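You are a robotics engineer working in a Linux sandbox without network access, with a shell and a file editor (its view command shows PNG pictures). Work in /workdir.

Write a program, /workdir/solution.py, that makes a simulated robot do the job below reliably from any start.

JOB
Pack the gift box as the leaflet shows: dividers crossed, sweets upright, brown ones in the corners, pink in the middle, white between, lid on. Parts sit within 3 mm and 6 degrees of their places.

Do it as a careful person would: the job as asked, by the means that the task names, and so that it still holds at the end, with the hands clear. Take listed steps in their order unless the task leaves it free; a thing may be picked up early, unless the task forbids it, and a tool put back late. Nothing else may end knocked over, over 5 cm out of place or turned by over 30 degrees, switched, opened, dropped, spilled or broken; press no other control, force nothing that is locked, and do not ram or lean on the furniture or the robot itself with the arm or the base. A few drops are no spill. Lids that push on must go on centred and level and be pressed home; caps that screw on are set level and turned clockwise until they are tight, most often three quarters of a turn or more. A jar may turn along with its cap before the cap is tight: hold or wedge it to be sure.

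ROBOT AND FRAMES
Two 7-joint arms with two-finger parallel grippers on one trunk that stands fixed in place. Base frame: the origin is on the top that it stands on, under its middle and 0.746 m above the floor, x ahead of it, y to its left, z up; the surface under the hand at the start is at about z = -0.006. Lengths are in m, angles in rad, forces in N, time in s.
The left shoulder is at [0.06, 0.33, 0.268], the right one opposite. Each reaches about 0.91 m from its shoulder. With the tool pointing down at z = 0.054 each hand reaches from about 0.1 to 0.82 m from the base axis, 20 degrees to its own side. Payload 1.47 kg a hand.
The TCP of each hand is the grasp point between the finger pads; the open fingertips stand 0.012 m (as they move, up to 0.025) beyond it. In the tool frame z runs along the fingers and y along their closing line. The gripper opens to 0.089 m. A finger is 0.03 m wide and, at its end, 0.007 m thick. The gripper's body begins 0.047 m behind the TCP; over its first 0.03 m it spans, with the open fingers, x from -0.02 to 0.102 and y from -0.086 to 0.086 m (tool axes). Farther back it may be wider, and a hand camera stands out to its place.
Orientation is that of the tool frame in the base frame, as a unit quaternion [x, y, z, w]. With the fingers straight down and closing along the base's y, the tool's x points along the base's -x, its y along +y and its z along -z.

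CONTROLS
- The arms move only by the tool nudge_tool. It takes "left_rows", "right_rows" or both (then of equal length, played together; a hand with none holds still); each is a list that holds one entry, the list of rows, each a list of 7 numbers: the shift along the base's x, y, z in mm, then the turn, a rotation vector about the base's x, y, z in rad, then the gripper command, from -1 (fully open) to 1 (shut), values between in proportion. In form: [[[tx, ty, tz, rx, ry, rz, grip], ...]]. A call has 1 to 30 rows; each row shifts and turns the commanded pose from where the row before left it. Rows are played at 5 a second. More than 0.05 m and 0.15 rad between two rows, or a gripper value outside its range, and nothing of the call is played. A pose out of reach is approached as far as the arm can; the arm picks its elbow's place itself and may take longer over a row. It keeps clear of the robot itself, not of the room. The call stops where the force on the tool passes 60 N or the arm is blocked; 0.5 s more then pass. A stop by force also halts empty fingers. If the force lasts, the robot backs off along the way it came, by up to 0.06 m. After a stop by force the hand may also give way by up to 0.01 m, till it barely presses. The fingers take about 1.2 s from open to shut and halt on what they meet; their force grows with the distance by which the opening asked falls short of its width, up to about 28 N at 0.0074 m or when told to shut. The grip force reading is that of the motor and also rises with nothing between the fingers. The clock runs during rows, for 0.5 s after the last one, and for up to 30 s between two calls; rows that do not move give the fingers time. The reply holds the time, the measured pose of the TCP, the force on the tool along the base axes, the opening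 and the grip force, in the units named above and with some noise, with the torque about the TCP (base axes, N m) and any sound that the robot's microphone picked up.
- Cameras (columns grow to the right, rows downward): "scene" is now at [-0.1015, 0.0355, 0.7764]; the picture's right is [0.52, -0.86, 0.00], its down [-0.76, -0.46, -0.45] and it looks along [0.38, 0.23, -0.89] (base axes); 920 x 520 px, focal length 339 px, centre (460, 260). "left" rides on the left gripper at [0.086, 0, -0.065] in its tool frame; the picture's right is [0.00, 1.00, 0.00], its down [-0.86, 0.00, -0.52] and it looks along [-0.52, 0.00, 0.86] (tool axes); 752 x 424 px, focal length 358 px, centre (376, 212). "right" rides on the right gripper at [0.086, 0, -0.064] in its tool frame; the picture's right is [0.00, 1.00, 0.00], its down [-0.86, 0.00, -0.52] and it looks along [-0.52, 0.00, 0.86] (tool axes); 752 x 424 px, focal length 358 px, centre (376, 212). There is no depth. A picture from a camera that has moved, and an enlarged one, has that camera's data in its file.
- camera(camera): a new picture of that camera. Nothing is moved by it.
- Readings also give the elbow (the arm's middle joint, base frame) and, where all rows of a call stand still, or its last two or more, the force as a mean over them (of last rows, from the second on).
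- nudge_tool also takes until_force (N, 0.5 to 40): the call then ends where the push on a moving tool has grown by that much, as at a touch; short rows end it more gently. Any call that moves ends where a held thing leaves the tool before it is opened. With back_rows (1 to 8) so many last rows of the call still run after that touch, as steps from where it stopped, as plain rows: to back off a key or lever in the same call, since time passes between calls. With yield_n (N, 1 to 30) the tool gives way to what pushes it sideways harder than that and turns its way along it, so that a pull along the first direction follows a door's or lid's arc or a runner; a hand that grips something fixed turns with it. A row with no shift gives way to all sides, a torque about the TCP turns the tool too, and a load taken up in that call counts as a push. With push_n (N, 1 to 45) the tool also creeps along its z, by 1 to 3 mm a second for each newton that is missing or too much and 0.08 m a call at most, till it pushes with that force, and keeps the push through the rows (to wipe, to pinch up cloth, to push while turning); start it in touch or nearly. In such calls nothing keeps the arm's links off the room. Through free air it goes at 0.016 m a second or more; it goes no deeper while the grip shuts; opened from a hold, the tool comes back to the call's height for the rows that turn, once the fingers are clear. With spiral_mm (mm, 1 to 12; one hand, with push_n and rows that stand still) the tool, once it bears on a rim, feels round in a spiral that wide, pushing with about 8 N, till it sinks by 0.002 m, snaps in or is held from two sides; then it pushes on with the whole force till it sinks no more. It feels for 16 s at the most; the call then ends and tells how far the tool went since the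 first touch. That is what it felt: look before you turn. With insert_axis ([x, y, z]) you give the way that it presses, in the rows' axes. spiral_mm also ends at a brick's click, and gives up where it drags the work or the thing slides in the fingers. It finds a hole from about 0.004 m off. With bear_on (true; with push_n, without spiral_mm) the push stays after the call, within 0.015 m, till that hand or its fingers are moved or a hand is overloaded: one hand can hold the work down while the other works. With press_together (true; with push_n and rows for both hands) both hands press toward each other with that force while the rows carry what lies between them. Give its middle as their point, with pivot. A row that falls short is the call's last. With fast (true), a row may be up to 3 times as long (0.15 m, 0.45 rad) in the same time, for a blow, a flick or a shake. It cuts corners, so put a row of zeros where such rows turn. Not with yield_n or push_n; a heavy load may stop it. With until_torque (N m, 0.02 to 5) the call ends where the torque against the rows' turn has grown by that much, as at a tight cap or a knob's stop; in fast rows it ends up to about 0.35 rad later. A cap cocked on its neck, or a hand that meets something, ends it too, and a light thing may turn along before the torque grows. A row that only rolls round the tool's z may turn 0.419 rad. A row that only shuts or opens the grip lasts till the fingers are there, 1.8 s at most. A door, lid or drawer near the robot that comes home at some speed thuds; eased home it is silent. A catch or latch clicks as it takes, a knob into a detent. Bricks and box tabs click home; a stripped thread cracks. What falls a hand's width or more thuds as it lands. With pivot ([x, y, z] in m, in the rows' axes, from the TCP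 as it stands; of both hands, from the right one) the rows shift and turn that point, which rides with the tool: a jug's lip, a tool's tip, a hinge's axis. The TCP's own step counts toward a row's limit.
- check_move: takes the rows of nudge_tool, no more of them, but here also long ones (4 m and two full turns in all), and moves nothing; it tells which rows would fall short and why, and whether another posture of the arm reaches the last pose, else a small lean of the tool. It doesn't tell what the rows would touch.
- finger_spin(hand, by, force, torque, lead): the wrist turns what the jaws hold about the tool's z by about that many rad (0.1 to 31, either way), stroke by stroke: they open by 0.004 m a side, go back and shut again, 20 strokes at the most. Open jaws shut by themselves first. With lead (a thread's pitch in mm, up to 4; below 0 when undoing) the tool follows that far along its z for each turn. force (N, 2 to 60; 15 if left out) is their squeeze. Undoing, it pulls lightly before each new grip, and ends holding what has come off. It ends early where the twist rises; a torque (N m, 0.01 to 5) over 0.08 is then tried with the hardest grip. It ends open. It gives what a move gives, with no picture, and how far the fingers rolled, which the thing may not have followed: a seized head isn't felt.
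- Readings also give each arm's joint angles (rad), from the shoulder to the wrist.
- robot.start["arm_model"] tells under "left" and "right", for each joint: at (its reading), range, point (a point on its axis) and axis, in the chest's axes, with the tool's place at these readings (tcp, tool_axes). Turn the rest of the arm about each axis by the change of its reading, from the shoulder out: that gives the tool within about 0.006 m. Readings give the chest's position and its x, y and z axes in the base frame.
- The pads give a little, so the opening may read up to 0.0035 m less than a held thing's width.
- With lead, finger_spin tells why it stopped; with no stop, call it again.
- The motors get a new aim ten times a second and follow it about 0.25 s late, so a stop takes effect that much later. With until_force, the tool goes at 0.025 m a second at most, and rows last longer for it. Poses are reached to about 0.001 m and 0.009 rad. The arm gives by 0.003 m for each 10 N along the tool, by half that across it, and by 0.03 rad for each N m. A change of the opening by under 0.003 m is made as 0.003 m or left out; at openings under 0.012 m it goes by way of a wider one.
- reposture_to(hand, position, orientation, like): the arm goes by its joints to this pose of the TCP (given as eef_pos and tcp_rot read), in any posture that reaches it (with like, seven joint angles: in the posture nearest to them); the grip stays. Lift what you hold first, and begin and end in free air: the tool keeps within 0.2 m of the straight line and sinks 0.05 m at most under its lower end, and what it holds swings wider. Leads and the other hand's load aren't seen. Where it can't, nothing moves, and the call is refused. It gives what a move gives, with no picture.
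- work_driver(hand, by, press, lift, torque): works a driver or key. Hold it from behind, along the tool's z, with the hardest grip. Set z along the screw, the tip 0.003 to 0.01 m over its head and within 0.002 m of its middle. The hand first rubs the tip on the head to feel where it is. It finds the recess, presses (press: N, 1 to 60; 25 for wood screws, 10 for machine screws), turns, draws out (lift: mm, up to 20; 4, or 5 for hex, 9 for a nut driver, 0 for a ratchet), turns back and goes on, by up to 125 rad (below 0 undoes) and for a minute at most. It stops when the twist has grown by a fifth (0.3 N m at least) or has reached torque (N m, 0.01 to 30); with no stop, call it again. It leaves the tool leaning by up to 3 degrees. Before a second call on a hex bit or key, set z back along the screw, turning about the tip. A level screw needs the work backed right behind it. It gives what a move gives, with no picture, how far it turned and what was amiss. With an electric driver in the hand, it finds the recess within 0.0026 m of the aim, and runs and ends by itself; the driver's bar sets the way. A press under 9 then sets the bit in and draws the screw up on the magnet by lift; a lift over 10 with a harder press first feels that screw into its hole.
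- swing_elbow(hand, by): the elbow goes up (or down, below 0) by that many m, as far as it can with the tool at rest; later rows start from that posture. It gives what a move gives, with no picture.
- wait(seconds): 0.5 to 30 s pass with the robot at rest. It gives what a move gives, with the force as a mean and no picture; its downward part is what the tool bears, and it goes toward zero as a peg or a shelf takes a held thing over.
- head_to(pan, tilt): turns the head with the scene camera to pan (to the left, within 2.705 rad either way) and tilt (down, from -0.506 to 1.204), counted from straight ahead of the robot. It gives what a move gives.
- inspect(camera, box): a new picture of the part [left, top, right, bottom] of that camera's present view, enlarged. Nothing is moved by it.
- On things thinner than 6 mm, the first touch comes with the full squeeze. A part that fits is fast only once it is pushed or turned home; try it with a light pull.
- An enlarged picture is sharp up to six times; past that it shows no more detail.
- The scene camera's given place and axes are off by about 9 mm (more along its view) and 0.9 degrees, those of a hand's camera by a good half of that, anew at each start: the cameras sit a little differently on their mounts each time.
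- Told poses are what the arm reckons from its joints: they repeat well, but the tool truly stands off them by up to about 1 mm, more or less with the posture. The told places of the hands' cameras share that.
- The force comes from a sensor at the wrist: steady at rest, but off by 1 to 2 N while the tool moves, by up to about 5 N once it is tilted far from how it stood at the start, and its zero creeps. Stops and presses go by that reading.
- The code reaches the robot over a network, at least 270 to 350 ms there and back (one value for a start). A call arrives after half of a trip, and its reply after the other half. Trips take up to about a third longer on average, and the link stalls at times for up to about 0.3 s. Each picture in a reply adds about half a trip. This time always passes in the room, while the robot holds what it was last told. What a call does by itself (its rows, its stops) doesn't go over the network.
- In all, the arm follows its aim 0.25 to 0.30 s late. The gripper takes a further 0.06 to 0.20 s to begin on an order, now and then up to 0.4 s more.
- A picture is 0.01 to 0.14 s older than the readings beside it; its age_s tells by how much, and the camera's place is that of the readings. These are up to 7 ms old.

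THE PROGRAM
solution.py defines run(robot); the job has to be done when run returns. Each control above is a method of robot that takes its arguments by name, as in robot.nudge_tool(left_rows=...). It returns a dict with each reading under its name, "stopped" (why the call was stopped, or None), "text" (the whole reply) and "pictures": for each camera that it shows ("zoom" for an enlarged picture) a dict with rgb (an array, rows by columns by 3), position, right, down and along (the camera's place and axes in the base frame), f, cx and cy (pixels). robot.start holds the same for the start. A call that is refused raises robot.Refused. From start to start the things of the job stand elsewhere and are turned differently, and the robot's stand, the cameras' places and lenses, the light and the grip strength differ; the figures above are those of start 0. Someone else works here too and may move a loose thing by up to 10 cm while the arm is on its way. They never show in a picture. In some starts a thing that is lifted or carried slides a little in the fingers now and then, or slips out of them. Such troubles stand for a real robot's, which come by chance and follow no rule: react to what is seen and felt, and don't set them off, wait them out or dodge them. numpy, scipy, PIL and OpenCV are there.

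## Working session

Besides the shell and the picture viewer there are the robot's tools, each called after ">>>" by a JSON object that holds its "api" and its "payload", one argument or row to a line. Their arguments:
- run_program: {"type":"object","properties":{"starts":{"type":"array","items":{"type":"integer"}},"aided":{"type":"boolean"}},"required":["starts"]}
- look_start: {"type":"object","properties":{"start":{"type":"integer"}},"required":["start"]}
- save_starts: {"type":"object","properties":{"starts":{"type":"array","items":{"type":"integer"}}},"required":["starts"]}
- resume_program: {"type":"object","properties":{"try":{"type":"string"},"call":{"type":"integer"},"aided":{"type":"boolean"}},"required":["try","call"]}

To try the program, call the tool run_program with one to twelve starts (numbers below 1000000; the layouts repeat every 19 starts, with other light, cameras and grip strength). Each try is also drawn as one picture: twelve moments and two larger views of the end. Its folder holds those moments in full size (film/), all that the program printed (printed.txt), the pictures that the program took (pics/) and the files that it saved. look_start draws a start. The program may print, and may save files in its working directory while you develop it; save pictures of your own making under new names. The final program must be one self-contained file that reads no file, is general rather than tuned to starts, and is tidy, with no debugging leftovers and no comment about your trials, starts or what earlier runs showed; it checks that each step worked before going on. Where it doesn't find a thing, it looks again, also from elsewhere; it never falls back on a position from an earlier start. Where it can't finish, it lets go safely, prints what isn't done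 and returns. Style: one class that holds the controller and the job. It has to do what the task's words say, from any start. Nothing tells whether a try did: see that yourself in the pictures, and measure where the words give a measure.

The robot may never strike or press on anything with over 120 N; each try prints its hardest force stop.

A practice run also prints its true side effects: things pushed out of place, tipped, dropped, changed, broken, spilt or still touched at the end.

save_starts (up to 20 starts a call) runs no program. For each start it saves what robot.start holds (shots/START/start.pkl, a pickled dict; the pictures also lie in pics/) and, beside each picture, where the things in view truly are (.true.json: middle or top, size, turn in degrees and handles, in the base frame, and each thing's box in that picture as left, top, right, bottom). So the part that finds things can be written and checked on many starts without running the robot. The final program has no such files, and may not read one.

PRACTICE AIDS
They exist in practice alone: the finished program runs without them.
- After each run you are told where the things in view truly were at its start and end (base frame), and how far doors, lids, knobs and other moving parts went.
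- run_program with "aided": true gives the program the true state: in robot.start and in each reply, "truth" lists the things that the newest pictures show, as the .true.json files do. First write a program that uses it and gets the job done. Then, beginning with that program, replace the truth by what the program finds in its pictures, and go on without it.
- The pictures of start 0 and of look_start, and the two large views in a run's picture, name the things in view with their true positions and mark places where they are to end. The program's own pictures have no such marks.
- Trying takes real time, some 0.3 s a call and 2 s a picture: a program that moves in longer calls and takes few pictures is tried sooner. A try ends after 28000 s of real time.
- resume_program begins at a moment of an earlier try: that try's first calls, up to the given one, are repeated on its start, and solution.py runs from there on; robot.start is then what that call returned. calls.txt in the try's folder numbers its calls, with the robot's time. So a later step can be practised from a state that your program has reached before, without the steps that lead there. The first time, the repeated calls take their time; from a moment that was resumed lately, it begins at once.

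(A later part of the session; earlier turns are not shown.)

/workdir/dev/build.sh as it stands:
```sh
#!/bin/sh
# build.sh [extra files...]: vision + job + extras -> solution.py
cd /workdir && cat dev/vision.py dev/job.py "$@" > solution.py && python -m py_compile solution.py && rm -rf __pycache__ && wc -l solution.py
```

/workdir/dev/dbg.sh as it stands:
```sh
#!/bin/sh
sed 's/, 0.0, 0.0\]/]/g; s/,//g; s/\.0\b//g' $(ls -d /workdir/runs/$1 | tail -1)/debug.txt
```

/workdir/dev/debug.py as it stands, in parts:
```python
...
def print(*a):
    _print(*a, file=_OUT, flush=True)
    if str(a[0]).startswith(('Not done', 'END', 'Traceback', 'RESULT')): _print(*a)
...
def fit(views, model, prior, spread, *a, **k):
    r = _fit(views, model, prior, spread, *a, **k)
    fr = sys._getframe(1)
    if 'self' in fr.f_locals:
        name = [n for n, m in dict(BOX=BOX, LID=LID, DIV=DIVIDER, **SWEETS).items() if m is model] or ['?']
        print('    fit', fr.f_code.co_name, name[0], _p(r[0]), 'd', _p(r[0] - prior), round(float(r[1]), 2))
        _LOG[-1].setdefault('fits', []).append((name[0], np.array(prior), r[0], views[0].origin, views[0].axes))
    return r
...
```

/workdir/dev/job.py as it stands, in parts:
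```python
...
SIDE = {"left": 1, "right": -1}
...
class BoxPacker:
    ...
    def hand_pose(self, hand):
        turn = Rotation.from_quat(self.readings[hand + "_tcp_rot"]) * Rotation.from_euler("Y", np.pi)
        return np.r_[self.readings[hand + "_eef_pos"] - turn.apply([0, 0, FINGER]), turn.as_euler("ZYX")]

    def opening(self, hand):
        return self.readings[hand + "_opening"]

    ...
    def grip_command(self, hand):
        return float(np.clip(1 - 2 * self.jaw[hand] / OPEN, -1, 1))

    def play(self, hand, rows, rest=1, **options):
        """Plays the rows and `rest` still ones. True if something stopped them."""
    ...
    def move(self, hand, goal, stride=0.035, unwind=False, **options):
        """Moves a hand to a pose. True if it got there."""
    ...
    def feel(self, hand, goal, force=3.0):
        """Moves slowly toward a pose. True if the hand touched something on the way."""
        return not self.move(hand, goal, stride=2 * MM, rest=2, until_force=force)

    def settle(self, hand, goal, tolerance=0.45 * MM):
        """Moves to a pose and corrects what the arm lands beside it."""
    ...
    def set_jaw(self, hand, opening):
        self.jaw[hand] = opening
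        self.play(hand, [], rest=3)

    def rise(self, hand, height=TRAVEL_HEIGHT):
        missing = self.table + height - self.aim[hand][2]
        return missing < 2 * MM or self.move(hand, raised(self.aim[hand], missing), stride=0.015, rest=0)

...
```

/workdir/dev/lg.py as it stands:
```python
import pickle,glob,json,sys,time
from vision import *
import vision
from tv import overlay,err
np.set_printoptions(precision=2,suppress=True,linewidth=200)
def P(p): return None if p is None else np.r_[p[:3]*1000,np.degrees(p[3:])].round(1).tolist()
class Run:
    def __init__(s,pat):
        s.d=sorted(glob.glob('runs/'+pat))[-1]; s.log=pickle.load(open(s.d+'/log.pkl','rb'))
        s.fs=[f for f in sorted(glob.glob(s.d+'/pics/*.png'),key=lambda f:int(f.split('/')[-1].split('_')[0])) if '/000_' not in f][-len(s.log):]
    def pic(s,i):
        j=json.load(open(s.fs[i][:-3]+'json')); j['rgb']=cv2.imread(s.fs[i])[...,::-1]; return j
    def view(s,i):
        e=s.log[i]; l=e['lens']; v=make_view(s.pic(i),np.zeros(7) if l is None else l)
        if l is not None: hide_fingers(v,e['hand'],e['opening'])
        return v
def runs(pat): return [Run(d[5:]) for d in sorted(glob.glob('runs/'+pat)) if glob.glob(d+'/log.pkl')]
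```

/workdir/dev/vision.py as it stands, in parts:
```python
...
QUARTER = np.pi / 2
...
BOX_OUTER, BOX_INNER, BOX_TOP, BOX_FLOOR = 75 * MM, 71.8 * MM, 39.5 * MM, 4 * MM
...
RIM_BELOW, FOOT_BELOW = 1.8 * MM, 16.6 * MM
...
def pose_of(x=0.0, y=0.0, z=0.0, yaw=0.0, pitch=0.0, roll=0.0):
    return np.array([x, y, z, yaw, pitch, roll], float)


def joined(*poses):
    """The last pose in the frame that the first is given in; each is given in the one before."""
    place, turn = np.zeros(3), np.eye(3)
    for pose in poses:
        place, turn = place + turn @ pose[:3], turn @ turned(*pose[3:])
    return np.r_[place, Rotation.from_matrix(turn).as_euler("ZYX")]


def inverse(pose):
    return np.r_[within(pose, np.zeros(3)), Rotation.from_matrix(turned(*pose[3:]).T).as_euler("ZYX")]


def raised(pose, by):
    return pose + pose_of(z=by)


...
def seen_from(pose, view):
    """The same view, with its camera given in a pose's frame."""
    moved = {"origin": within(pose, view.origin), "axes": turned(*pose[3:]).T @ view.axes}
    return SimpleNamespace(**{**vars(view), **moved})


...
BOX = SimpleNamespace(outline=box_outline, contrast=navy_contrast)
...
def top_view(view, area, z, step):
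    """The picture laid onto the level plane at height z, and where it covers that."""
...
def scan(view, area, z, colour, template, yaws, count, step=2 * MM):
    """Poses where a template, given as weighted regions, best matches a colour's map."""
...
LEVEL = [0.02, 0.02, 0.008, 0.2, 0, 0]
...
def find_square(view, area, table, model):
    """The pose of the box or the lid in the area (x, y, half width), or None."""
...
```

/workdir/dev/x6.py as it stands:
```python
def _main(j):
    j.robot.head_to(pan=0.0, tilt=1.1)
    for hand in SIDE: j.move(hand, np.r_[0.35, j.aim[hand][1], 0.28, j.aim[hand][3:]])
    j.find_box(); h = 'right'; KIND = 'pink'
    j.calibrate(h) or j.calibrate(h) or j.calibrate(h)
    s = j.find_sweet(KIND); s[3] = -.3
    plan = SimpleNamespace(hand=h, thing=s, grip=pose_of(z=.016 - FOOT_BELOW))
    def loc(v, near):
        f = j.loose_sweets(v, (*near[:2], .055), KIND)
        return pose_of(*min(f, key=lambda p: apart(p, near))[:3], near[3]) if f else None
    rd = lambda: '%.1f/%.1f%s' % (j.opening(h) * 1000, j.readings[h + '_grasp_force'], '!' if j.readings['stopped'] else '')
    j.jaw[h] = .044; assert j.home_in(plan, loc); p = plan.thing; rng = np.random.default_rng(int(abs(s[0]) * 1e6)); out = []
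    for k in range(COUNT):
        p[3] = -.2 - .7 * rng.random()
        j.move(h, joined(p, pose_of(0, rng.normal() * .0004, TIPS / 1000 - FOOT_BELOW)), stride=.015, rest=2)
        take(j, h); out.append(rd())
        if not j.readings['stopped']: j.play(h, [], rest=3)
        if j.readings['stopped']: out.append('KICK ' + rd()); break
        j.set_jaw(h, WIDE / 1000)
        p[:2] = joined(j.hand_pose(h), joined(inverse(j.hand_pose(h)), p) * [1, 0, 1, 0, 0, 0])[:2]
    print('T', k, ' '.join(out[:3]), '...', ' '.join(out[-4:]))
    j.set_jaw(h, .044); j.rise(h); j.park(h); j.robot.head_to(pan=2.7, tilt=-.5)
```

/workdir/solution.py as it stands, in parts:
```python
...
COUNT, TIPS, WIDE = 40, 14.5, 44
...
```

>>> {"api": "run_program", "payload": {
  "starts": [3,22,33,37,41,47,51,60,66,70,71,79],
  "aided": true
}}

```text
start 3: the program ran to its end; ended at 181 s after 89 calls; force stops 0; side effects: sweet strawberry1 broken; picture: runs/020_start3/film.png
truly, at the start (base frame, m): 
truly, at the end (base frame, m): 
END t 177.6 calls 89

start 22: the program ran to its end; ended at 336 s after 187 calls; force stops 0; side effects: none; picture: runs/020_start22/film.png
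truly, at the start (base frame, m): 
truly, at the end (base frame, m): 
END t 332.5 calls 187

start 33: the program ran to its end; ended at 71 s after 29 calls; force stops 0; side effects: sweet strawberry1 broken; picture: runs/020_start33/film.png
truly, at the start (base frame, m): 
truly, at the end (base frame, m): 
END t 67.8 calls 29

start 37: the program ran to its end; ended at 355 s after 188 calls; force stops 0; side effects: none; picture: runs/020_start37/film.png
truly, at the start (base frame, m): 
truly, at the end (base frame, m): 
END t 351.5 calls 188

start 41: the program ran to its end; ended at 349 s after 187 calls; force stops 0; side effects: sweet strawberry1 broken; picture: runs/020_start41/film.png
truly, at the start (base frame, m): 
truly, at the end (base frame, m): 
END t 345.3 calls 187

start 47: the program ran to its end; ended at 76 s after 31 calls; force stops 0; side effects: sweet strawberry1 broken; picture: runs/020_start47/film.png
truly, at the start (base frame, m): 
truly, at the end (base frame, m): 
END t 72.5 calls 31

start 51: the program ran to its end; ended at 349 s after 186 calls; force stops 0; side effects: none; picture: runs/020_start51/film.png
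truly, at the start (base frame, m): 
truly, at the end (base frame, m): 
END t 345.7 calls 186

start 60: the program ran to its end; ended at 346 s after 187 calls; force stops 0; side effects: none; picture: runs/020_start60/film.png
truly, at the start (base frame, m): 
truly, at the end (base frame, m): 
END t 343.2 calls 187

start 66: the program ran to its end; ended at 352 s after 188 calls; force stops 0; side effects: none; picture: runs/020_start66/film.png
truly, at the start (base frame, m): 
truly, at the end (base frame, m): 
END t 348.7 calls 188

start 70: the program ran to its end; ended at 350 s after 186 calls; force stops 0; side effects: none; picture: runs/020_start70/film.png
truly, at the start (base frame, m): 
truly, at the end (base frame, m): 
END t 347.2 calls 186

start 71: the program ran to its end; ended at 347 s after 187 calls; force stops 0; side effects: none; picture: runs/020_start71/film.png
truly, at the start (base frame, m): 
truly, at the end (base frame, m): 
END t 344.1 calls 187

start 79: the program ran to its end; ended at 364 s after 197 calls; force stops 0; side effects: sweet strawberry1 broken; picture: runs/020_start79/film.png
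truly, at the start (base frame, m): 
truly, at the end (base frame, m): 
END t 361.2 calls 197
```

```bash
cd /workdir && for d in runs/020_start*; do echo $d $(grep -E '^T|FAILED' $d/debug.txt); done | cut -c1-200
```

```text
runs/020_start22 T 39 27.9/7.1 27.6/7.8 27.6/6.3 ... 27.9/5.4 27.9/5.8 27.9/5.5 27.2/4.7
runs/020_start3 T 15 26.7/5.5 26.7/5.1 26.7/4.5 ... 26.4/3.4 26.4/4.5 26.1/2.2! KICK 26.1/2.2!
runs/020_start33 T 0 33.3/0.2! KICK 33.3/0.2! ... 33.3/0.2! KICK 33.3/0.2!
runs/020_start37 T 39 26.1/4.5 26.1/3.2 26.1/3.2 ... 26.1/2.6 26.1/2.8 26.1/2.2 26.1/2.8
runs/020_start41 T 39 27.4/4.1 26.3/3.4 26.6/4.0 ... 25.9/3.3 25.5/2.4 25.5/3.1 25.5/2.5
runs/020_start47 T 0 25.2/0.1 KICK 25.2/0.1! ... 25.2/0.1 KICK 25.2/0.1!
runs/020_start51 T 39 29.3/11.5 29.3/12.7 29.7/11.0 ... 28.8/9.7 28.8/9.4 29.9/12.8 28.8/11.3
runs/020_start60 T 39 27.3/4.9 26.7/5.6 26.4/5.0 ... 26.7/3.3 26.7/3.9 26.4/3.1 26.4/4.6
runs/020_start66 T 39 27.5/9.1 27.2/7.1 27.5/9.3 ... 27.2/6.5 27.2/8.8 27.2/7.1 27.2/8.7
runs/020_start70 T 39 28.5/8.0 28.5/8.1 28.0/7.4 ... 28.0/5.8 27.5/6.9 28.5/6.4 27.5/7.1
runs/020_start71 T 39 28.3/9.1 28.1/7.1 28.3/8.7 ... 28.8/7.2 28.8/7.9 28.8/7.6 28.8/8.4
runs/020_start79 << FAILED calibrate call 15 T 39 27.4/5.3 27.0/4.9 27.0/5.4 ... 25.8/2.9 25.8/2.7 26.2/3.3 26.2/3.0
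```

View /workdir/pics/m.png

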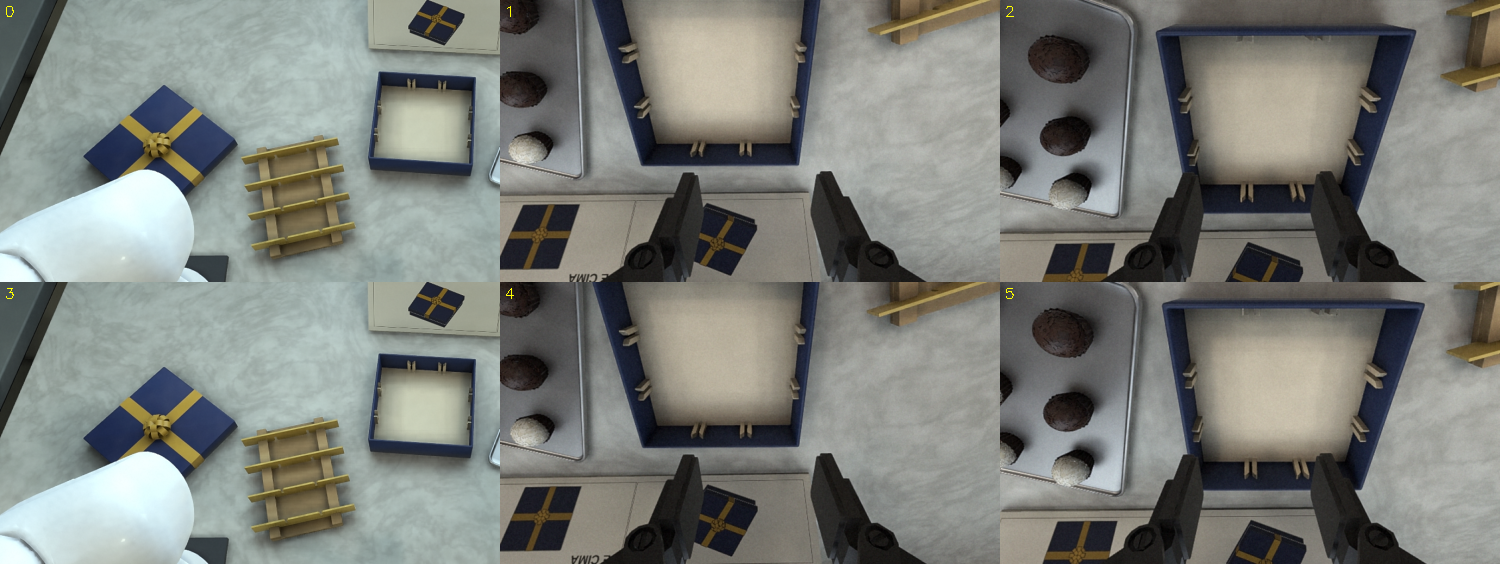

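```bash
cd /workdir
python - <<'EOF'
s=open('dev/x6.py').read()
a=s.index("    for k in range(COUNT)"); b=s.index("    j.set_jaw(h, .044); j.rise")
s=s[:a]+'''    for k, mode in enumerate(MODES):
        p[3] = -.2 - .7 * rng.random()
        at = lambda tips, off=0: joined(p, pose_of(0, off / 1000, tips / 1000 - FOOT_BELOW))
        take(j, h, at, mode, k); out.append(mode + rd())
        if not j.readings['stopped']: j.play(h, [], rest=3)
        if j.readings['stopped']: out.append('KICK ' + rd()); break
        j.set_jaw(h, .044)
        p[:2] = joined(j.hand_pose(h), joined(inverse(j.hand_pose(h)), p) * [1, 0, 1, 0, 0, 0])[:2]
    print('T', k, ' '.join(out[:3]), '...', ' '.join(out[-4:]))
'''+s[b:]
open('dev/x6.py','w').write(s)
EOF
cat > dev/x5.py <<'EOF'
MODES = 'w' + 'oota' * 7
def take(j, h, at, mode, k):
    if mode == 'w':
        j.jaw[h] = .0293; j.settle(h, at(23)); g = raised(j.aim[h], -.0085)
        rows = j.rows(h, j.aim[h], g, .0015); j.jaw[h] = .026; rows[-1][6] = j.grip_command(h)
        j.play(h, rows, rest=3); j.aim[h] = g; return
    if mode == 'a': j.rise(h)
    j.move(h, at(14.5, (-1) ** k * 2 * (mode == 'o')), stride=.015, rest=2)
    if mode == 't': j.robot.wait(seconds=20)
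    j.set_jaw(h, .0265)
EOF
dev/build.sh dev/debug.py dev/x6.py dev/x5.py
cat > dev/q.py <<'EOF'
from lg import *
r=Run('019_start52')
for i in (1,2,5):
    v=r.view(i); e=r.log[i]
    for g in scan(v,(*e['box'][:2],.25),e['table']+BOX_TOP,navy,box_template,np.arange(0,QUARTER,np.radians(5)),3):
        g[2]=e['table']; p,s=fit([v],BOX,g,LEVEL,.01); p2,s2=fit([v],BOX,p,LEVEL,.003); p3,s3=fit([v],BOX,p,[.02,.02,.008,.2,.015,.015],.003);print(i,P(g),P(p),s,P(p2),s2,P(p3),s3)
r=Run('015_start13')
for i in (2,3,4,5,6,7):
    v=r.view(i); e=r.log[i]; print(i,P(e['box']),P(find_square(v,(*e['box'][:2],.25),e['table'],BOX)))
EOF
python dev/q.py; dev/dbg.sh 020_start79 | head -14
```

```text
1133 solution.py
1 [333.9, 4.0, -5.0, 85.0, 0.0, 0.0] [344.9, -5.8, -17.8, 86.0, 0.0, 0.0] 0.91875 [345.3, -6.1, -18.3, 86.0, 0.0, 0.0] 0.91875 [345.3, -6.1, -18.3, 86.0, 0.0, 0.1] 0.91875
1 [451.9, -86.0, -5.0, 60.0, 0.0, 0.0] [448.2, -82.2, 2.1, 60.1, 0.0, 0.0] 0.10714285714285714 [448.2, -82.3, 2.2, 60.0, 0.0, 0.0] 0.11607142857142858 [447.6, -81.9, 2.4, 60.5, -0.3, 1.1] 0.12053571428571429
1 [527.9, -142.0, -5.0, 50.0, 0.0, 0.0] [512.8, -130.9, 5.6, 50.8, 0.0, 0.0] 0.14948453608247422 [512.8, -130.9, 5.6, 50.8, 0.0, 0.0] 0.14432989690721648 [513.1, -130.9, 6.0, 51.0, 0.1, -0.5] 0.17010309278350516
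2 [326.2, -13.7, -5.0, 85.0, 0.0, 0.0] [336.5, -9.9, -11.2, 85.9, 0.0, 0.0] 0.2767857142857143 [336.5, -9.9, -11.1, 85.9, 0.0, 0.0] 0.2767857142857143 [336.8, -10.6, -10.5, 85.6, -2.4, -0.6] 0.33482142857142855
2 [348.2, 126.3, -5.0, 0.0, 0.0, 0.0] [350.1, 144.3, -24.0, -2.6, 0.0, 0.0] 0.18248175182481752 [350.9, 150.2, -33.6, -2.6, 0.0, 0.0] 0.2127659574468085 [351.1, 149.5, -31.4, -3.2, -0.9, 0.6] 0.1956521739130435
2 [196.2, -3.7, -5.0, 85.0, 0.0, 0.0] [200.8, -24.6, -55.8, 86.0, 0.0, 0.0] 0.3645833333333333 [201.3, -26.9, -61.6, 86.0, 0.0, 0.0] 0.35714285714285715 [200.9, -24.0, -55.2, 86.0, 0.0, -0.5] 0.40178571428571425
5 [327.3, -14.2, -5.0, 85.0, 0.0, 0.0] [336.9, -10.1, -11.2, 85.9, 0.0, 0.0] 0.2544642857142857 [340.7, -8.1, -14.5, 86.0, 0.0, 0.0] 0.41964285714285715 [339.8, -9.3, -12.9, 86.1, -1.4, 0.2] 0.39285714285714285
5 [353.3, 117.8, -5.0, 85.0, 0.0, 0.0] [359.9, 117.1, -4.9, 79.1, 0.0, 0.0] 0.007042253521126761 [359.7, 118.1, -4.8, 79.6, 0.0, 0.0] 0.047619047619047616 [359.4, 116.5, -2.6, 79.6, 0.1, 0.2] 0.061224489795918366
5 [325.3, 119.8, -5.0, 85.0, 0.0, 0.0] [315.4, 118.3, -1.9, 88.5, 0.0, 0.0] 0.02976190476190476 [315.4, 117.1, 1.6, 85.2, 0.0, 0.0] 0.02976190476190476 [314.7, 116.4, 2.4, 85.1, 0.0, 0.1] 0.03720238095238095
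2 [379.3, -32.3, 12.8, 6.7, 0.0, 0.0] [388.0, -33.1, -6.0, 6.7, 0.0, 0.0]
3 [388.0, -33.1, -5.0, 6.7, 0.0, 0.0] [387.7, -33.9, -4.2, 6.7, 0.0, 0.0]
4 [387.7, -33.9, -5.0, 6.7, 0.0, 0.0] [394.7, -13.2, -3.8, 6.6, 0.0, 0.0]
5 [387.7, -33.9, -5.0, 6.7, 0.0, 0.0] [394.3, -11.8, -5.3, 6.7, 0.0, 0.0]
6 [394.3, -11.8, -5.0, 6.7, 0.0, 0.0] [394.7, -12.4, -3.9, 6.6, 0.0, 0.0]
7 [394.7, -12.4, -5.0, 6.6, 0.0, 0.0] [394.6, -13.0, -4.3, 6.6, 0.0, 0.0]
>> find_box [] call 3 t 4.8
   look 0 call 6 scene survey
>> calibrate ['right'] call 6 t 15
   look 1 call 9 right calibrate
   look 2 call 11 right calibrate
   look 3 call 15 right calibrate
    lens [1.8 3.1 -4.9 -0.5 -0.1 0.3] 0.0014 [284.9 30.1 -1.8 11.8] 0
<< FAILED calibrate call 15
>> calibrate ['right'] call 15 t 36.9
   look 4 call 18 right calibrate
   look 5 call 20 right calibrate
   look 6 call 24 right calibrate
    lens [2.1 3.1 -4.6 -0.5 -0.1 0.2] -0.0013 [284.8 30.1 -1.9 11.8] 0.7833333333333333
>> find_sweet ['pink'] call 24 t 54.1
```

>>> {"api": "run_program", "payload": {
  "starts": [3,22,33,37,41,47,60,79],
  "aided": true
}}

```text
start 3: the program ran to its end; ended at 437 s after 160 calls; force stops 0; side effects: none; picture: runs/021_start3/film.png
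truly, at the start (base frame, m): 
truly, at the end (base frame, m): 
END t 433.4 calls 160

start 22: the program ran to its end; ended at 425 s after 160 calls; force stops 0; side effects: none; picture: runs/021_start22/film.png
truly, at the start (base frame, m): 
truly, at the end (base frame, m): 
END t 421.8 calls 160

start 33: the program ran to its end; ended at 76 s after 32 calls; force stops 0; side effects: sweet strawberry1 broken; picture: runs/021_start33/film.png
truly, at the start (base frame, m): 
truly, at the end (base frame, m): 
END t 72.6 calls 32

start 37: the program ran to its end; ended at 222 s after 80 calls; force stops 0; side effects: sweet strawberry1 broken; picture: runs/021_start37/film.png
truly, at the start (base frame, m): 
truly, at the end (base frame, m): 
END t 218.4 calls 80

start 41: the program ran to its end; ended at 435 s after 160 calls; force stops 0; side effects: none; picture: runs/021_start41/film.png
truly, at the start (base frame, m): 
truly, at the end (base frame, m): 
END t 431.2 calls 160

start 47: the program ran to its end; ended at 78 s after 32 calls; force stops 0; side effects: sweet strawberry1 broken; picture: runs/021_start47/film.png
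truly, at the start (base frame, m): 
truly, at the end (base frame, m): 
END t 74.9 calls 32

start 60: the program ran to its end; ended at 284 s after 107 calls; force stops 0; side effects: sweet strawberry1 broken; picture: runs/021_start60/film.png
truly, at the start (base frame, m): 
truly, at the end (base frame, m): 
END t 280.8 calls 107

start 79: the program ran to its end; ended at 412 s after 159 calls; force stops 0; side effects: sweet strawberry1 broken; picture: runs/021_start79/film.png
truly, at the start (base frame, m): 
truly, at the end (base frame, m): 
END t 408.8 calls 159
```

```bash
cd /workdir && for d in runs/021_start*; do echo $d $(grep -E '^T|FAILED' $d/debug.txt); done | cut -c1-200
```

```text
runs/021_start22 T 28 w27.9/4.2 o29.3/5.6 o28.9/4.2 ... o27.9/4.4 o28.3/3.9 t28.3/5.6 a28.3/5.5
runs/021_start3 T 28 w27.3/2.8 o27.9/4.8 o28.5/5.3 ... o27.6/4.2 o27.6/2.1 t27.9/3.9 a27.6/3.3
runs/021_start33 T 0 w26.2/0.1! KICK 26.2/0.1! ... w26.2/0.1! KICK 26.2/0.1!
runs/021_start37 T 11 w27.1/3.0 o26.7/4.1 o27.1/1.0 ... o27.1/2.7 o26.7/2.1 t30.0/0.8! KICK 30.0/0.8!
runs/021_start41 T 28 w27.4/2.6 o28.5/3.3 o27.8/3.9 ... o28.1/2.6 o28.1/2.7 t28.1/2.4 a28.5/3.2
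runs/021_start47 T 0 w32.8/0.8! KICK 32.8/0.8! ... w32.8/0.8! KICK 32.8/0.8!
runs/021_start60 T 17 w27.3/2.8 o27.9/4.3 o27.9/3.4 ... t27.9/3.6 a27.9/3.3 o26.7/1.2 KICK 32.5/0.9!
runs/021_start79 << FAILED calibrate call 15 T 26 w27.7/3.1 o28.5/4.7 o28.5/2.8 ... a28.5/4.4 o28.1/3.2 o23.9/19.2 KICK 25.8/0.1!
```

```bash
cd /workdir && cat > dev/x5.py <<'EOF'
MODES = 's' * 50
def take(j, h, at, mode, k):
    j.move(h, at(14.5), stride=.015, rest=2)
    wide = 44 + (k % 25) * 1.2
    j.set_jaw(h, wide / 1000)
    j.jaw[h] = .026
    j.play(h, [[0, 0, .02 * (-1) ** k, 0, 0, 0.001 * (-1) ** k, j.grip_command(h)]], rest=0)
    a = j.opening(h) * 1000, j.readings[h + '_grasp_force'], j.readings['time_s']
    j.play(h, [], rest=1)
    print('S %.1f %.1f/%.1f > %.1f/%.1f' % (wide, *a[:2], j.opening(h) * 1000, j.readings[h + '_grasp_force']))
EOF
sed 's/p\[3\] = -.2 - .7 \* rng.random()/pass/' dev/x6.py > dev/x7.py
dev/build.sh dev/debug.py dev/x7.py dev/x5.py
```

```text
1133 solution.py
```

>>> {"api": "run_program", "payload": {
  "starts": [22,41,66,37],
  "aided": true
}}

```text
start 22: the program ran to its end; ended at 510 s after 327 calls; force stops 0; side effects: none; picture: runs/022_start22/film.png
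truly, at the start (base frame, m): 
truly, at the end (base frame, m): 
END t 506.8 calls 327

start 41: the program ran to its end; ended at 250 s after 145 calls; force stops 0; side effects: sweet strawberry1 broken; picture: runs/022_start41/film.png
truly, at the start (base frame, m): 
truly, at the end (base frame, m): 
END t 246.7 calls 145

start 66: the program ran to its end; ended at 538 s after 337 calls; force stops 0; side effects: none; picture: runs/022_start66/film.png
truly, at the start (base frame, m): 
truly, at the end (base frame, m): 
END t 534.3 calls 337

start 37: the program ran to its end; ended at 314 s after 182 calls; force stops 0; side effects: none; picture: runs/022_start37/film.png
truly, at the start (base frame, m): 
truly, at the end (base frame, m): 
END t 310.2 calls 182
```

```bash
cd /workdir && for d in runs/022_start*; do echo $d $(grep -E '^T|FAILED' $d/debug.txt); grep '^S' $d/debug.txt | cut -c3- | sort -rn | tr '\n' ';'; echo; done
```

```text
runs/022_start22 T 49 s28.3/6.1 s28.3/4.9 s28.3/5.7 ... s28.3/6.0 s28.3/4.9 s27.9/5.3 s28.3/4.0
72.8 28.3/6.1 > 28.3/5.6;72.8 28.3/4.6 > 28.3/4.0;71.6 28.3/5.8 > 28.3/5.5;71.6 27.9/5.5 > 27.9/5.3;70.4 28.3/5.4 > 28.3/6.2;70.4 28.3/5.1 > 28.3/4.9;69.2 28.3/6.4 > 28.3/6.0;69.2 27.9/6.2 > 28.3/5.4;68.0 28.3/5.7 > 28.3/5.7;68.0 28.3/4.3 > 28.3/4.4;66.8 28.3/6.3 > 28.3/6.6;66.8 28.3/5.8 > 28.3/6.4;65.6 28.3/5.9 > 28.3/5.3;65.6 28.3/5.1 > 28.3/5.7;64.4 28.3/5.8 > 28.3/5.2;64.4 28.3/5.6 > 28.3/5.7;63.2 30.0/10.3 > 28.3/5.9;63.2 28.3/5.8 > 28.3/5.7;62.0 28.3/6.0 > 28.3/5.7;62.0 28.3/5.3 > 28.3/5.4;60.8 28.3/6.2 > 28.3/5.4;60.8 28.3/5.3 > 28.3/5.9;59.6 28.3/5.6 > 28.3/5.3;59.6 28.3/5.5 > 28.3/5.7;58.4 28.3/7.0 > 28.3/5.6;58.4 28.3/5.8 > 28.3/5.6;57.2 28.3/6.0 > 28.3/6.0;57.2 28.3/5.2 >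 28.3/5.4;56.0 28.3/5.3 > 28.3/5.2;56.0 27.9/5.1 > 27.9/5.5;54.8 28.3/5.5 > 28.3/5.6;54.8 27.9/4.7 > 27.9/4.8;53.6 28.3/5.5 > 28.3/5.8;53.6 28.3/5.2 > 28.3/5.8;52.4 28.9/7.5 > 28.3/5.3;52.4 28.3/5.6 > 28.3/5.8;51.2 28.3/5.5 > 28.3/5.4;51.2 28.3/5.0 > 28.3/5.4;50.0 28.3/5.2 > 28.3/5.2;50.0 28.3/5.0 > 28.3/6.2;48.8 28.3/5.9 > 28.3/4.7;48.8 28.3/5.1 > 28.3/5.3;47.6 28.3/5.9 > 28.3/5.7;47.6 28.3/5.8 > 28.3/6.2;46.4 28.3/5.7 > 28.3/5.5;46.4 28.3/5.4 > 28.3/5.7;45.2 28.3/5.8 > 28.3/5.3;45.2 28.3/5.0 > 28.3/4.9;44.0 28.3/6.5 > 28.3/6.1;44.0 28.3/6.3 > 28.3/5.1;
runs/022_start37 T 25 s27.7/3.1 s27.1/3.4 s26.7/2.3 ... s26.4/2.2 s26.4/2.2 s26.7/2.0! KICK 26.7/2.0!
72.8 26.7/3.2 > 26.4/2.2;71.6 26.4/3.0 > 26.4/2.2;70.4 26.4/3.1 > 26.4/1.6;69.2 26.7/2.6 > 26.4/1.5;68.0 26.1/4.2 > 26.1/3.3;66.8 26.4/2.5 > 26.4/2.5;65.6 26.7/3.3 > 26.4/2.6;64.4 26.7/5.1 > 26.4/3.1;63.2 26.7/4.3 > 26.4/2.9;62.0 26.4/4.4 > 26.4/3.6;60.8 26.7/2.7 > 26.7/2.9;59.6 26.7/2.9 > 26.7/2.5;58.4 26.7/2.7 > 26.7/3.0;57.2 26.7/3.3 > 26.7/2.8;56.0 26.7/3.1 > 26.7/2.7;54.8 26.7/2.6 > 26.7/2.7;53.6 26.7/2.6 > 26.7/2.3;52.4 26.7/2.1 > 26.7/3.1;51.2 27.1/2.4 > 27.1/3.5;50.0 27.1/2.4 > 27.1/2.6;48.8 27.1/3.1 > 27.1/2.6;47.6 26.7/2.6 > 27.1/2.4;46.4 26.7/2.6 > 26.7/2.3;45.2 27.1/4.0 > 27.1/3.4;44.0 27.7/3.6 > 27.7/3.1;44.0 26.4/0.0 > 26.7/2.0;
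runs/022_start41 T 19 s27.8/3.1 s27.8/3.1 s27.8/2.7 ... s27.4/3.4 s27.4/3.0 s34.0/0.7! KICK 34.0/0.7!
66.8 27.8/2.5 > 34.0/0.7;65.6 27.4/3.0 > 27.4/3.0;64.4 27.4/3.0 > 27.4/3.4;63.2 29.2/7.7 > 27.4/2.1;62.0 27.4/3.7 > 27.4/3.0;60.8 27.4/2.9 > 27.4/2.8;59.6 27.4/3.4 > 27.8/2.9;58.4 27.4/3.1 > 27.4/3.2;57.2 27.4/3.3 > 27.4/2.9;56.0 27.4/3.5 > 27.4/3.1;54.8 27.4/2.3 > 27.8/2.7;53.6 27.4/2.5 > 27.8/2.3;52.4 27.4/2.6 > 27.4/2.3;51.2 27.4/2.8 > 27.4/2.8;50.0 27.4/2.9 > 27.4/2.5;48.8 27.4/2.7 > 27.8/2.9;47.6 27.8/2.9 > 27.8/2.8;46.4 27.8/2.5 > 27.8/2.7;45.2 27.8/2.9 > 27.8/3.1;44.0 27.8/3.6 > 27.8/3.1;
runs/022_start66 << FAILED calibrate call 15 T 49 s28.0/7.0 s28.0/4.7 s28.0/5.7 ... s27.5/3.5 s27.5/4.3 s27.5/3.9 s27.5/3.8
72.8 27.5/4.0 > 27.5/3.9;72.8 27.5/3.3 > 27.5/3.8;71.6 27.5/5.0 > 27.5/4.5;71.6 27.5/4.6 > 27.5/3.9;70.4 31.2/1.3 > 27.5/4.4;70.4 27.5/4.7 > 27.5/4.3;69.2 27.2/8.4 > 27.5/5.4;69.2 27.2/6.0 > 27.5/3.5;68.0 27.5/5.3 > 27.5/5.4;68.0 27.5/4.9 > 27.5/4.4;66.8 28.8/5.8 > 27.2/3.9;66.8 28.0/4.5 > 28.0/3.9;65.6 27.5/8.4 > 27.5/5.5;65.6 27.5/6.9 > 27.2/5.6;64.4 28.0/7.5 > 27.5/6.4;64.4 27.5/7.1 > 27.5/4.0;63.2 28.0/6.2 > 27.5/5.4;63.2 27.5/4.6 > 27.5/4.5;62.0 27.5/7.8 > 27.5/6.4;62.0 27.5/6.8 > 27.5/5.4;60.8 27.5/7.8 > 27.5/6.8;60.8 27.5/3.0 > 27.5/3.8;59.6 27.5/7.2 > 27.5/6.4;59.6 27.5/5.8 > 27.5/4.9;58.4 28.8/6.8 > 27.5/5.8;58.4 27.5/5.0 > 27.5/5.1;57.2 27.5/7.2 > 27.5/6.9;57.2 27.5/4.3 > 28.0/3.8;56.0 27.5/6.8 > 27.5/5.7;56.0 27.5/6.1 > 27.5/5.7;54.8 27.5/7.0 > 27.5/7.1;54.8 27.5/4.0 > 27.5/4.5;53.6 27.5/7.9 > 27.5/5.7;53.6 27.5/6.4 > 27.5/6.0;52.4 28.0/6.8 > 28.0/6.7;52.4 27.5/3.8 > 27.5/3.8;51.2 28.0/6.9 > 28.0/6.7;51.2 27.2/7.2 > 27.5/5.3;50.0 28.0/6.5 > 28.0/6.6;50.0 27.5/4.9 > 27.5/4.4;48.8 28.0/6.6 > 28.0/6.4;48.8 28.0/4.3 > 28.0/4.5;47.6 28.0/6.0 > 28.0/6.0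;47.6 27.5/6.1 > 27.5/6.3;46.4 28.0/5.5 > 28.0/5.7;46.4 27.5/5.3 > 27.5/4.5;45.2 28.0/5.5 > 28.0/4.7;45.2 28.0/4.0 > 28.0/4.0;44.0 28.0/7.1 > 28.0/7.0;44.0 27.5/5.1 > 27.5/5.7;
```

```bash
cd /workdir && cat > dev/q.py <<'EOF'
from lg import *
import re
ims=[]
for r in runs('01[569]_*'):
    t=open(r.d+'/debug.txt').read()
    m=re.search(r'STOPPED.*?look (\d+)',t,re.S)
    if not m: continue
    i=int(m.group(1)); e=r.log[i]; v=seen_from(e['hand']+pose_of(yaw=.13),r.view(i))
    tv=top_view(v,(0,0,.025),e['table']+.021-e['hand'][2],.00025)
    im=(np.clip(tv.rgb[...,::-1]*.8,0,1)*255).astype(np.uint8).copy(); cv2.putText(im,r.d[5:]+' %d'%i,(2,12),0,.4,(0,255,255),1); ims.append(im[:200,:200])
ims=ims[:21]
while len(ims)%7: ims.append(ims[0]*0)
cv2.imwrite('pics/m.png',np.vstack([np.hstack(ims[i:i+7]) for i in range(0,len(ims),7)]))
EOF
python dev/q.py
```

```text
(no output)
```

View /workdir/pics/m.png

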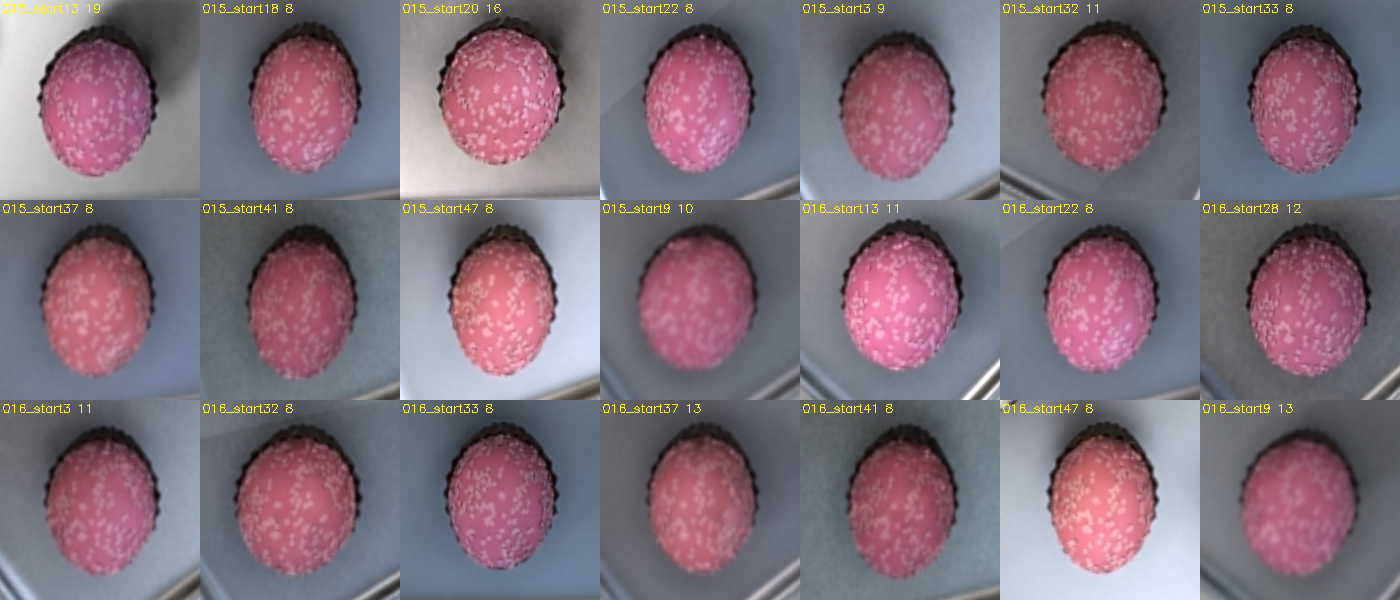

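```bash
cd /workdir && cat > dev/x5.py <<'EOF'
MODES = 'aaaabbbbcccccccccccc'
def take(j, h, at, mode, k):
    j.jaw[h] = .035
    j.move(h, at(13.3), stride=.015, rest=2)
    j.jaw[h] = dict(a=.0265, b=.0275, c=.0285)[mode]
    j.move(h, at(19.3), stride=.001, rest=2)
def give(j, h, at): j.move(h, at(16), stride=.002, rest=1)
EOF
sed -i 's/^        j.set_jaw(h, .044)$/        give(j, h, at); j.set_jaw(h, .044)/; s/^        p\[:2\] = joined(j.hand_pose.*/        p[:2] = _fit([j.look(h)], SWEETS[KIND], p, [.005, .005, 0, 0, 0, 0], .004)[0][:2]/; s/out\[:3\]), .\.\.\.., . ..join(out\[-4:\]))/out))/' dev/x6.py; tail -14 dev/x6.py
dev/build.sh dev/debug.py dev/x6.py dev/x5.py
```

```text
        f = j.loose_sweets(v, (*near[:2], .055), KIND)
        return pose_of(*min(f, key=lambda p: apart(p, near))[:3], near[3]) if f else None
    rd = lambda: '%.1f/%.1f%s' % (j.opening(h) * 1000, j.readings[h + '_grasp_force'], '!' if j.readings['stopped'] else '')
    j.jaw[h] = .044; assert j.home_in(plan, loc); p = plan.thing; rng = np.random.default_rng(int(abs(s[0]) * 1e6)); out = []
    for k, mode in enumerate(MODES):
        p[3] = -.2 - .7 * rng.random()
        at = lambda tips, off=0: joined(p, pose_of(0, off / 1000, tips / 1000 - FOOT_BELOW))
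        take(j, h, at, mode, k); out.append(mode + rd())
        if not j.readings['stopped']: j.play(h, [], rest=3)
        if j.readings['stopped']: out.append('KICK ' + rd()); break
        give(j, h, at); j.set_jaw(h, .044)
        p[:2] = _fit([j.look(h)], SWEETS[KIND], p, [.005, .005, 0, 0, 0, 0], .004)[0][:2]
    print('T', k, ' '.join(out))
    j.set_jaw(h, .044); j.rise(h); j.park(h); j.robot.head_to(pan=2.7, tilt=-.5)
1130 solution.py
```

>>> {"api": "run_program", "payload": {
  "starts": [3,22,33,37,41,47,60,79],
  "aided": true
}}

```text
start 3: the program ran to its end; ended at 112 s after 53 calls; force stops 0; side effects: sweet strawberry1 broken; picture: runs/023_start3/film.png
truly, at the start (base frame, m): 
truly, at the end (base frame, m): 
END t 108.5 calls 53

start 22: the program ran to its end; ended at 185 s after 101 calls; force stops 0; side effects: none; picture: runs/023_start22/film.png
truly, at the start (base frame, m): 
truly, at the end (base frame, m): 
END t 181.8 calls 101

start 33: the program ran to its end; ended at 71 s after 29 calls; force stops 0; side effects: sweet strawberry1 broken; picture: runs/023_start33/film.png
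truly, at the start (base frame, m): 
truly, at the end (base frame, m): 
END t 67.4 calls 29

start 37: the program ran to its end; ended at 94 s after 42 calls; force stops 0; side effects: sweet strawberry1 broken; picture: runs/023_start37/film.png
truly, at the start (base frame, m): 
truly, at the end (base frame, m): 
END t 90.9 calls 42

start 41: the program ran to its end; ended at 141 s after 71 calls; force stops 0; side effects: none; picture: runs/023_start41/film.png
truly, at the start (base frame, m): 
truly, at the end (base frame, m): 
END t 137.4 calls 71

start 47: the program ran to its end; ended at 74 s after 30 calls; force stops 0; side effects: sweet strawberry1 broken; picture: runs/023_start47/film.png
truly, at the start (base frame, m): 
truly, at the end (base frame, m): 
END t 71.0 calls 30

start 60: the program ran to its end; ended at 83 s after 35 calls; force stops 0; side effects: sweet strawberry1 broken; picture: runs/023_start60/film.png
truly, at the start (base frame, m): 
truly, at the end (base frame, m): 
END t 79.5 calls 35

start 79: the program ran to its end; ended at 71 s after 29 calls; force stops 0; side effects: sweet strawberry1 broken; picture: runs/023_start79/film.png
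truly, at the start (base frame, m): 
truly, at the end (base frame, m): 
END t 68.2 calls 29
```

```bash
cd /workdir && for d in runs/023_start*; do echo $d $(grep -E '^T|FAILED' $d/debug.txt); done | cut -c1-300
```

```text
runs/023_start22 T 12 a29.6/5.5 a28.9/5.6 a29.3/5.8 a29.3/5.6 b29.3/3.3 b29.3/2.5 b29.6/3.4 b28.9/3.3 c29.6/2.0 c28.9/1.4 c29.6/1.5 c28.9/1.4 c38.4/0.4! KICK 38.4/0.4!
runs/023_start3 T 4 a27.6/4.1 a27.6/2.8 a27.3/3.0 a27.9/3.6 b30.3/1.2! KICK 30.3/1.2!
runs/023_start33 T 0 a33.3/1.4! KICK 33.3/1.4!
runs/023_start37 T 2 a26.7/3.9 a27.1/1.9 a27.1/0.3! KICK 27.1/0.3!
runs/023_start41 T 7 a28.5/2.9 a28.1/3.7 a28.1/3.2 a27.8/1.9 b28.5/2.7 b27.8/1.5 b28.1/1.3 b27.4/0.2! KICK 27.4/0.2!
runs/023_start47 T 0 a34.5/0.4! KICK 34.5/0.4!
runs/023_start60 T 1 a28.5/3.9 a26.7/0.2! KICK 26.7/0.2!
runs/023_start79 T 0 a35.7/0.1! KICK 35.7/0.1!
```

```bash
cd /workdir && cat > dev/x5.py <<'EOF'
import os
MODES = 'a' * 10
VARIANTS = [(9, 44, 28.5), (9, 44, 26.5), (4, 44, 27.5), (9, 70, 27.5), (18, 44, 26), (14.5, 44, 29.6)]
V = []
def take(j, h, at, mode, k):
    while not V:
        for n in range(99):
            try: os.mkdir('/tmp/var/%s_%d' % (j.robot.start['pictures']['scene']['f'], n)); V.append(VARIANTS[n]); print('T', V); break
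            except FileExistsError: pass
    tips, wide, ask = V[0]
    j.jaw[h] = wide / 1000
    j.move(h, at(tips), stride=.015, rest=3)
    j.set_jaw(h, ask / 1000)
def give(j, h, at): pass
EOF
rm -rf /tmp/var; mkdir -m 777 /tmp/var
dev/build.sh dev/debug.py dev/x6.py dev/x5.py
```

```text
1137 solution.py
```

>>> {"api": "run_program", "payload": {
  "starts": [33,33,33,33,33,33,47,47,47,47,47,47],
  "aided": true
}}

```text
start 33: the program ran to its end; ended at 87 s after 39 calls; force stops 0; side effects: sweet strawberry1 broken; picture: runs/024_start33/film.png
truly, at the start (base frame, m): 
truly, at the end (base frame, m): 
END t 83.4 calls 39

start 47: the program ran to its end; ended at 75 s after 30 calls; force stops 0; side effects: sweet strawberry1 broken; picture: runs/024_start47/film.png
truly, at the start (base frame, m): 
truly, at the end (base frame, m): 
END t 71.5 calls 30
```

```bash
cd /workdir && for d in runs/024_start*; do echo $d $(grep -E '^T|FAILED' $d/debug.txt); done | cut -c1-300
```

```text
runs/024_start33 T [(9, 44, 28.5)] T 2 a29.1/3.3 a29.1/1.5 a28.8/0.1! KICK 28.8/0.1!
runs/024_start47 T [(9, 44, 28.5)] T 0 a35.2/0.5! KICK 35.2/0.5!
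```

```bash
cd /workdir
cat > dev/x8.py <<'EOF'
def _main(j):
    j.robot.head_to(pan=0.0, tilt=1.1)
    for hand in SIDE: j.move(hand, np.r_[0.35, j.aim[hand][1], 0.28, j.aim[hand][3:]])
    h = 'right'; p = pose_of(.3, -.5, -.02, -.5)
    j.move(h, raised(p, .08)); j.feel(h, p, 2); p = j.hand_pose(h)
    for up in (.008, .016, .03):
        j.jaw[h] = .05; j.move(h, raised(p, up), rest=3)
        j.jaw[h] = .03
        j.play(h, [[0, 0, -48, 0, 0, 0, j.grip_command(h)]], rest=0, until_force=2)
        print('RESULT', up, j.opening(h), j.readings['stopped'])
    j.jaw[h] = .04; j.move(h, raised(p, .03), rest=3)
    for total in (1, 1.4, 2, 2.6, 3.4, 4, 5, 5.6):
        j.set_jaw(h, .05); j.set_jaw(h, .04); a = j.opening(h); t = j.readings['time_s']
        j.play(h, [[0] * 6 + [1 - 2 * (40 - x) / 88.8] for x in np.arange(.2, total + .01, .2)], rest=0)
        print('RESULT ramp', total, a, j.opening(h), round(j.readings['time_s'] - t, 1))
    j.set_jaw(h, .05); j.set_jaw(h, .04); o = []
    for x in np.arange(39.5, 33, -.5): j.set_jaw(h, x / 1000); o.append((x, round(j.opening(h) * 1000, 1)))
    print('RESULT', np.array(o).tolist(), j.readings['text'][:150])
    j.robot.head_to(pan=2.7, tilt=-.5)
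EOF
dev/build.sh dev/debug.py dev/x8.py
```

```text
1120 solution.py
```

>>> {"api": "run_program", "payload": {
  "starts": [33],
  "aided": true
}}

```text
start 33: the program ran to its end; ended at 118 s after 53 calls; force stops 0; side effects: none; picture: runs/025_start33/film.png
truly, at the start (base frame, m): 
truly, at the end (base frame, m): steel sweet tray middle [0.308, -0.24, -0.003], turned -113.0 degrees; leaflet middle [0.571, -0.136, 0.125], turned -94.0 degrees
RESULT 0.008 0.0304 stopped in row 1 (right hand): the force on the tool changed by as much as was asked; the commanded pose now lies on the row's line, as far along as the tool got
RESULT 0.016 0.0304 stopped in row 1 (right hand): the force on the tool changed by as much as was asked; the commanded pose now lies on the row's line, as far along as the tool got
RESULT 0.03 0.0304 stopped in row 1 (right hand): the force on the tool changed by as much as was asked; the commanded pose now lies on the row's line, as far along as the tool got
RESULT ramp 1 0.0403 0.0403 1.9
RESULT ramp 1.4 0.0403 0.0403 2.4
RESULT ramp 2 0.0403 0.0371 2.8
RESULT ramp 2.6 0.0403 0.0371 3.5
RESULT ramp 3.4 0.0403 0.0371 4.2
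RESULT ramp 4 0.0403 0.0371 4.8
RESULT ramp 5 0.0403 0.0346 5.8
RESULT ramp 5.6 0.0403 0.0346 6.5
RESULT [[39.5, 40.3], [39.0, 40.3], [38.5, 40.3], [38.0, 37.1], [37.5, 37.1], [37.0, 37.1], [36.5, 37.1], [36.0, 37.1], [35.5, 37.1], [35.0, 34.6], [34.5, 34.6], [34.0, 34.6], [33.5, 34.6]] time_s: 114.8
left_eef_pos: [0.35, 0.0965, 0.3046]
left_tcp_rot: [0.0, 1.0, 0.0, 0.0]
left_ft_force: [0.0, 0.0, 0.0]
left_mean force: [0.02, 0.07, -0.
END t 114.8 calls 53
```

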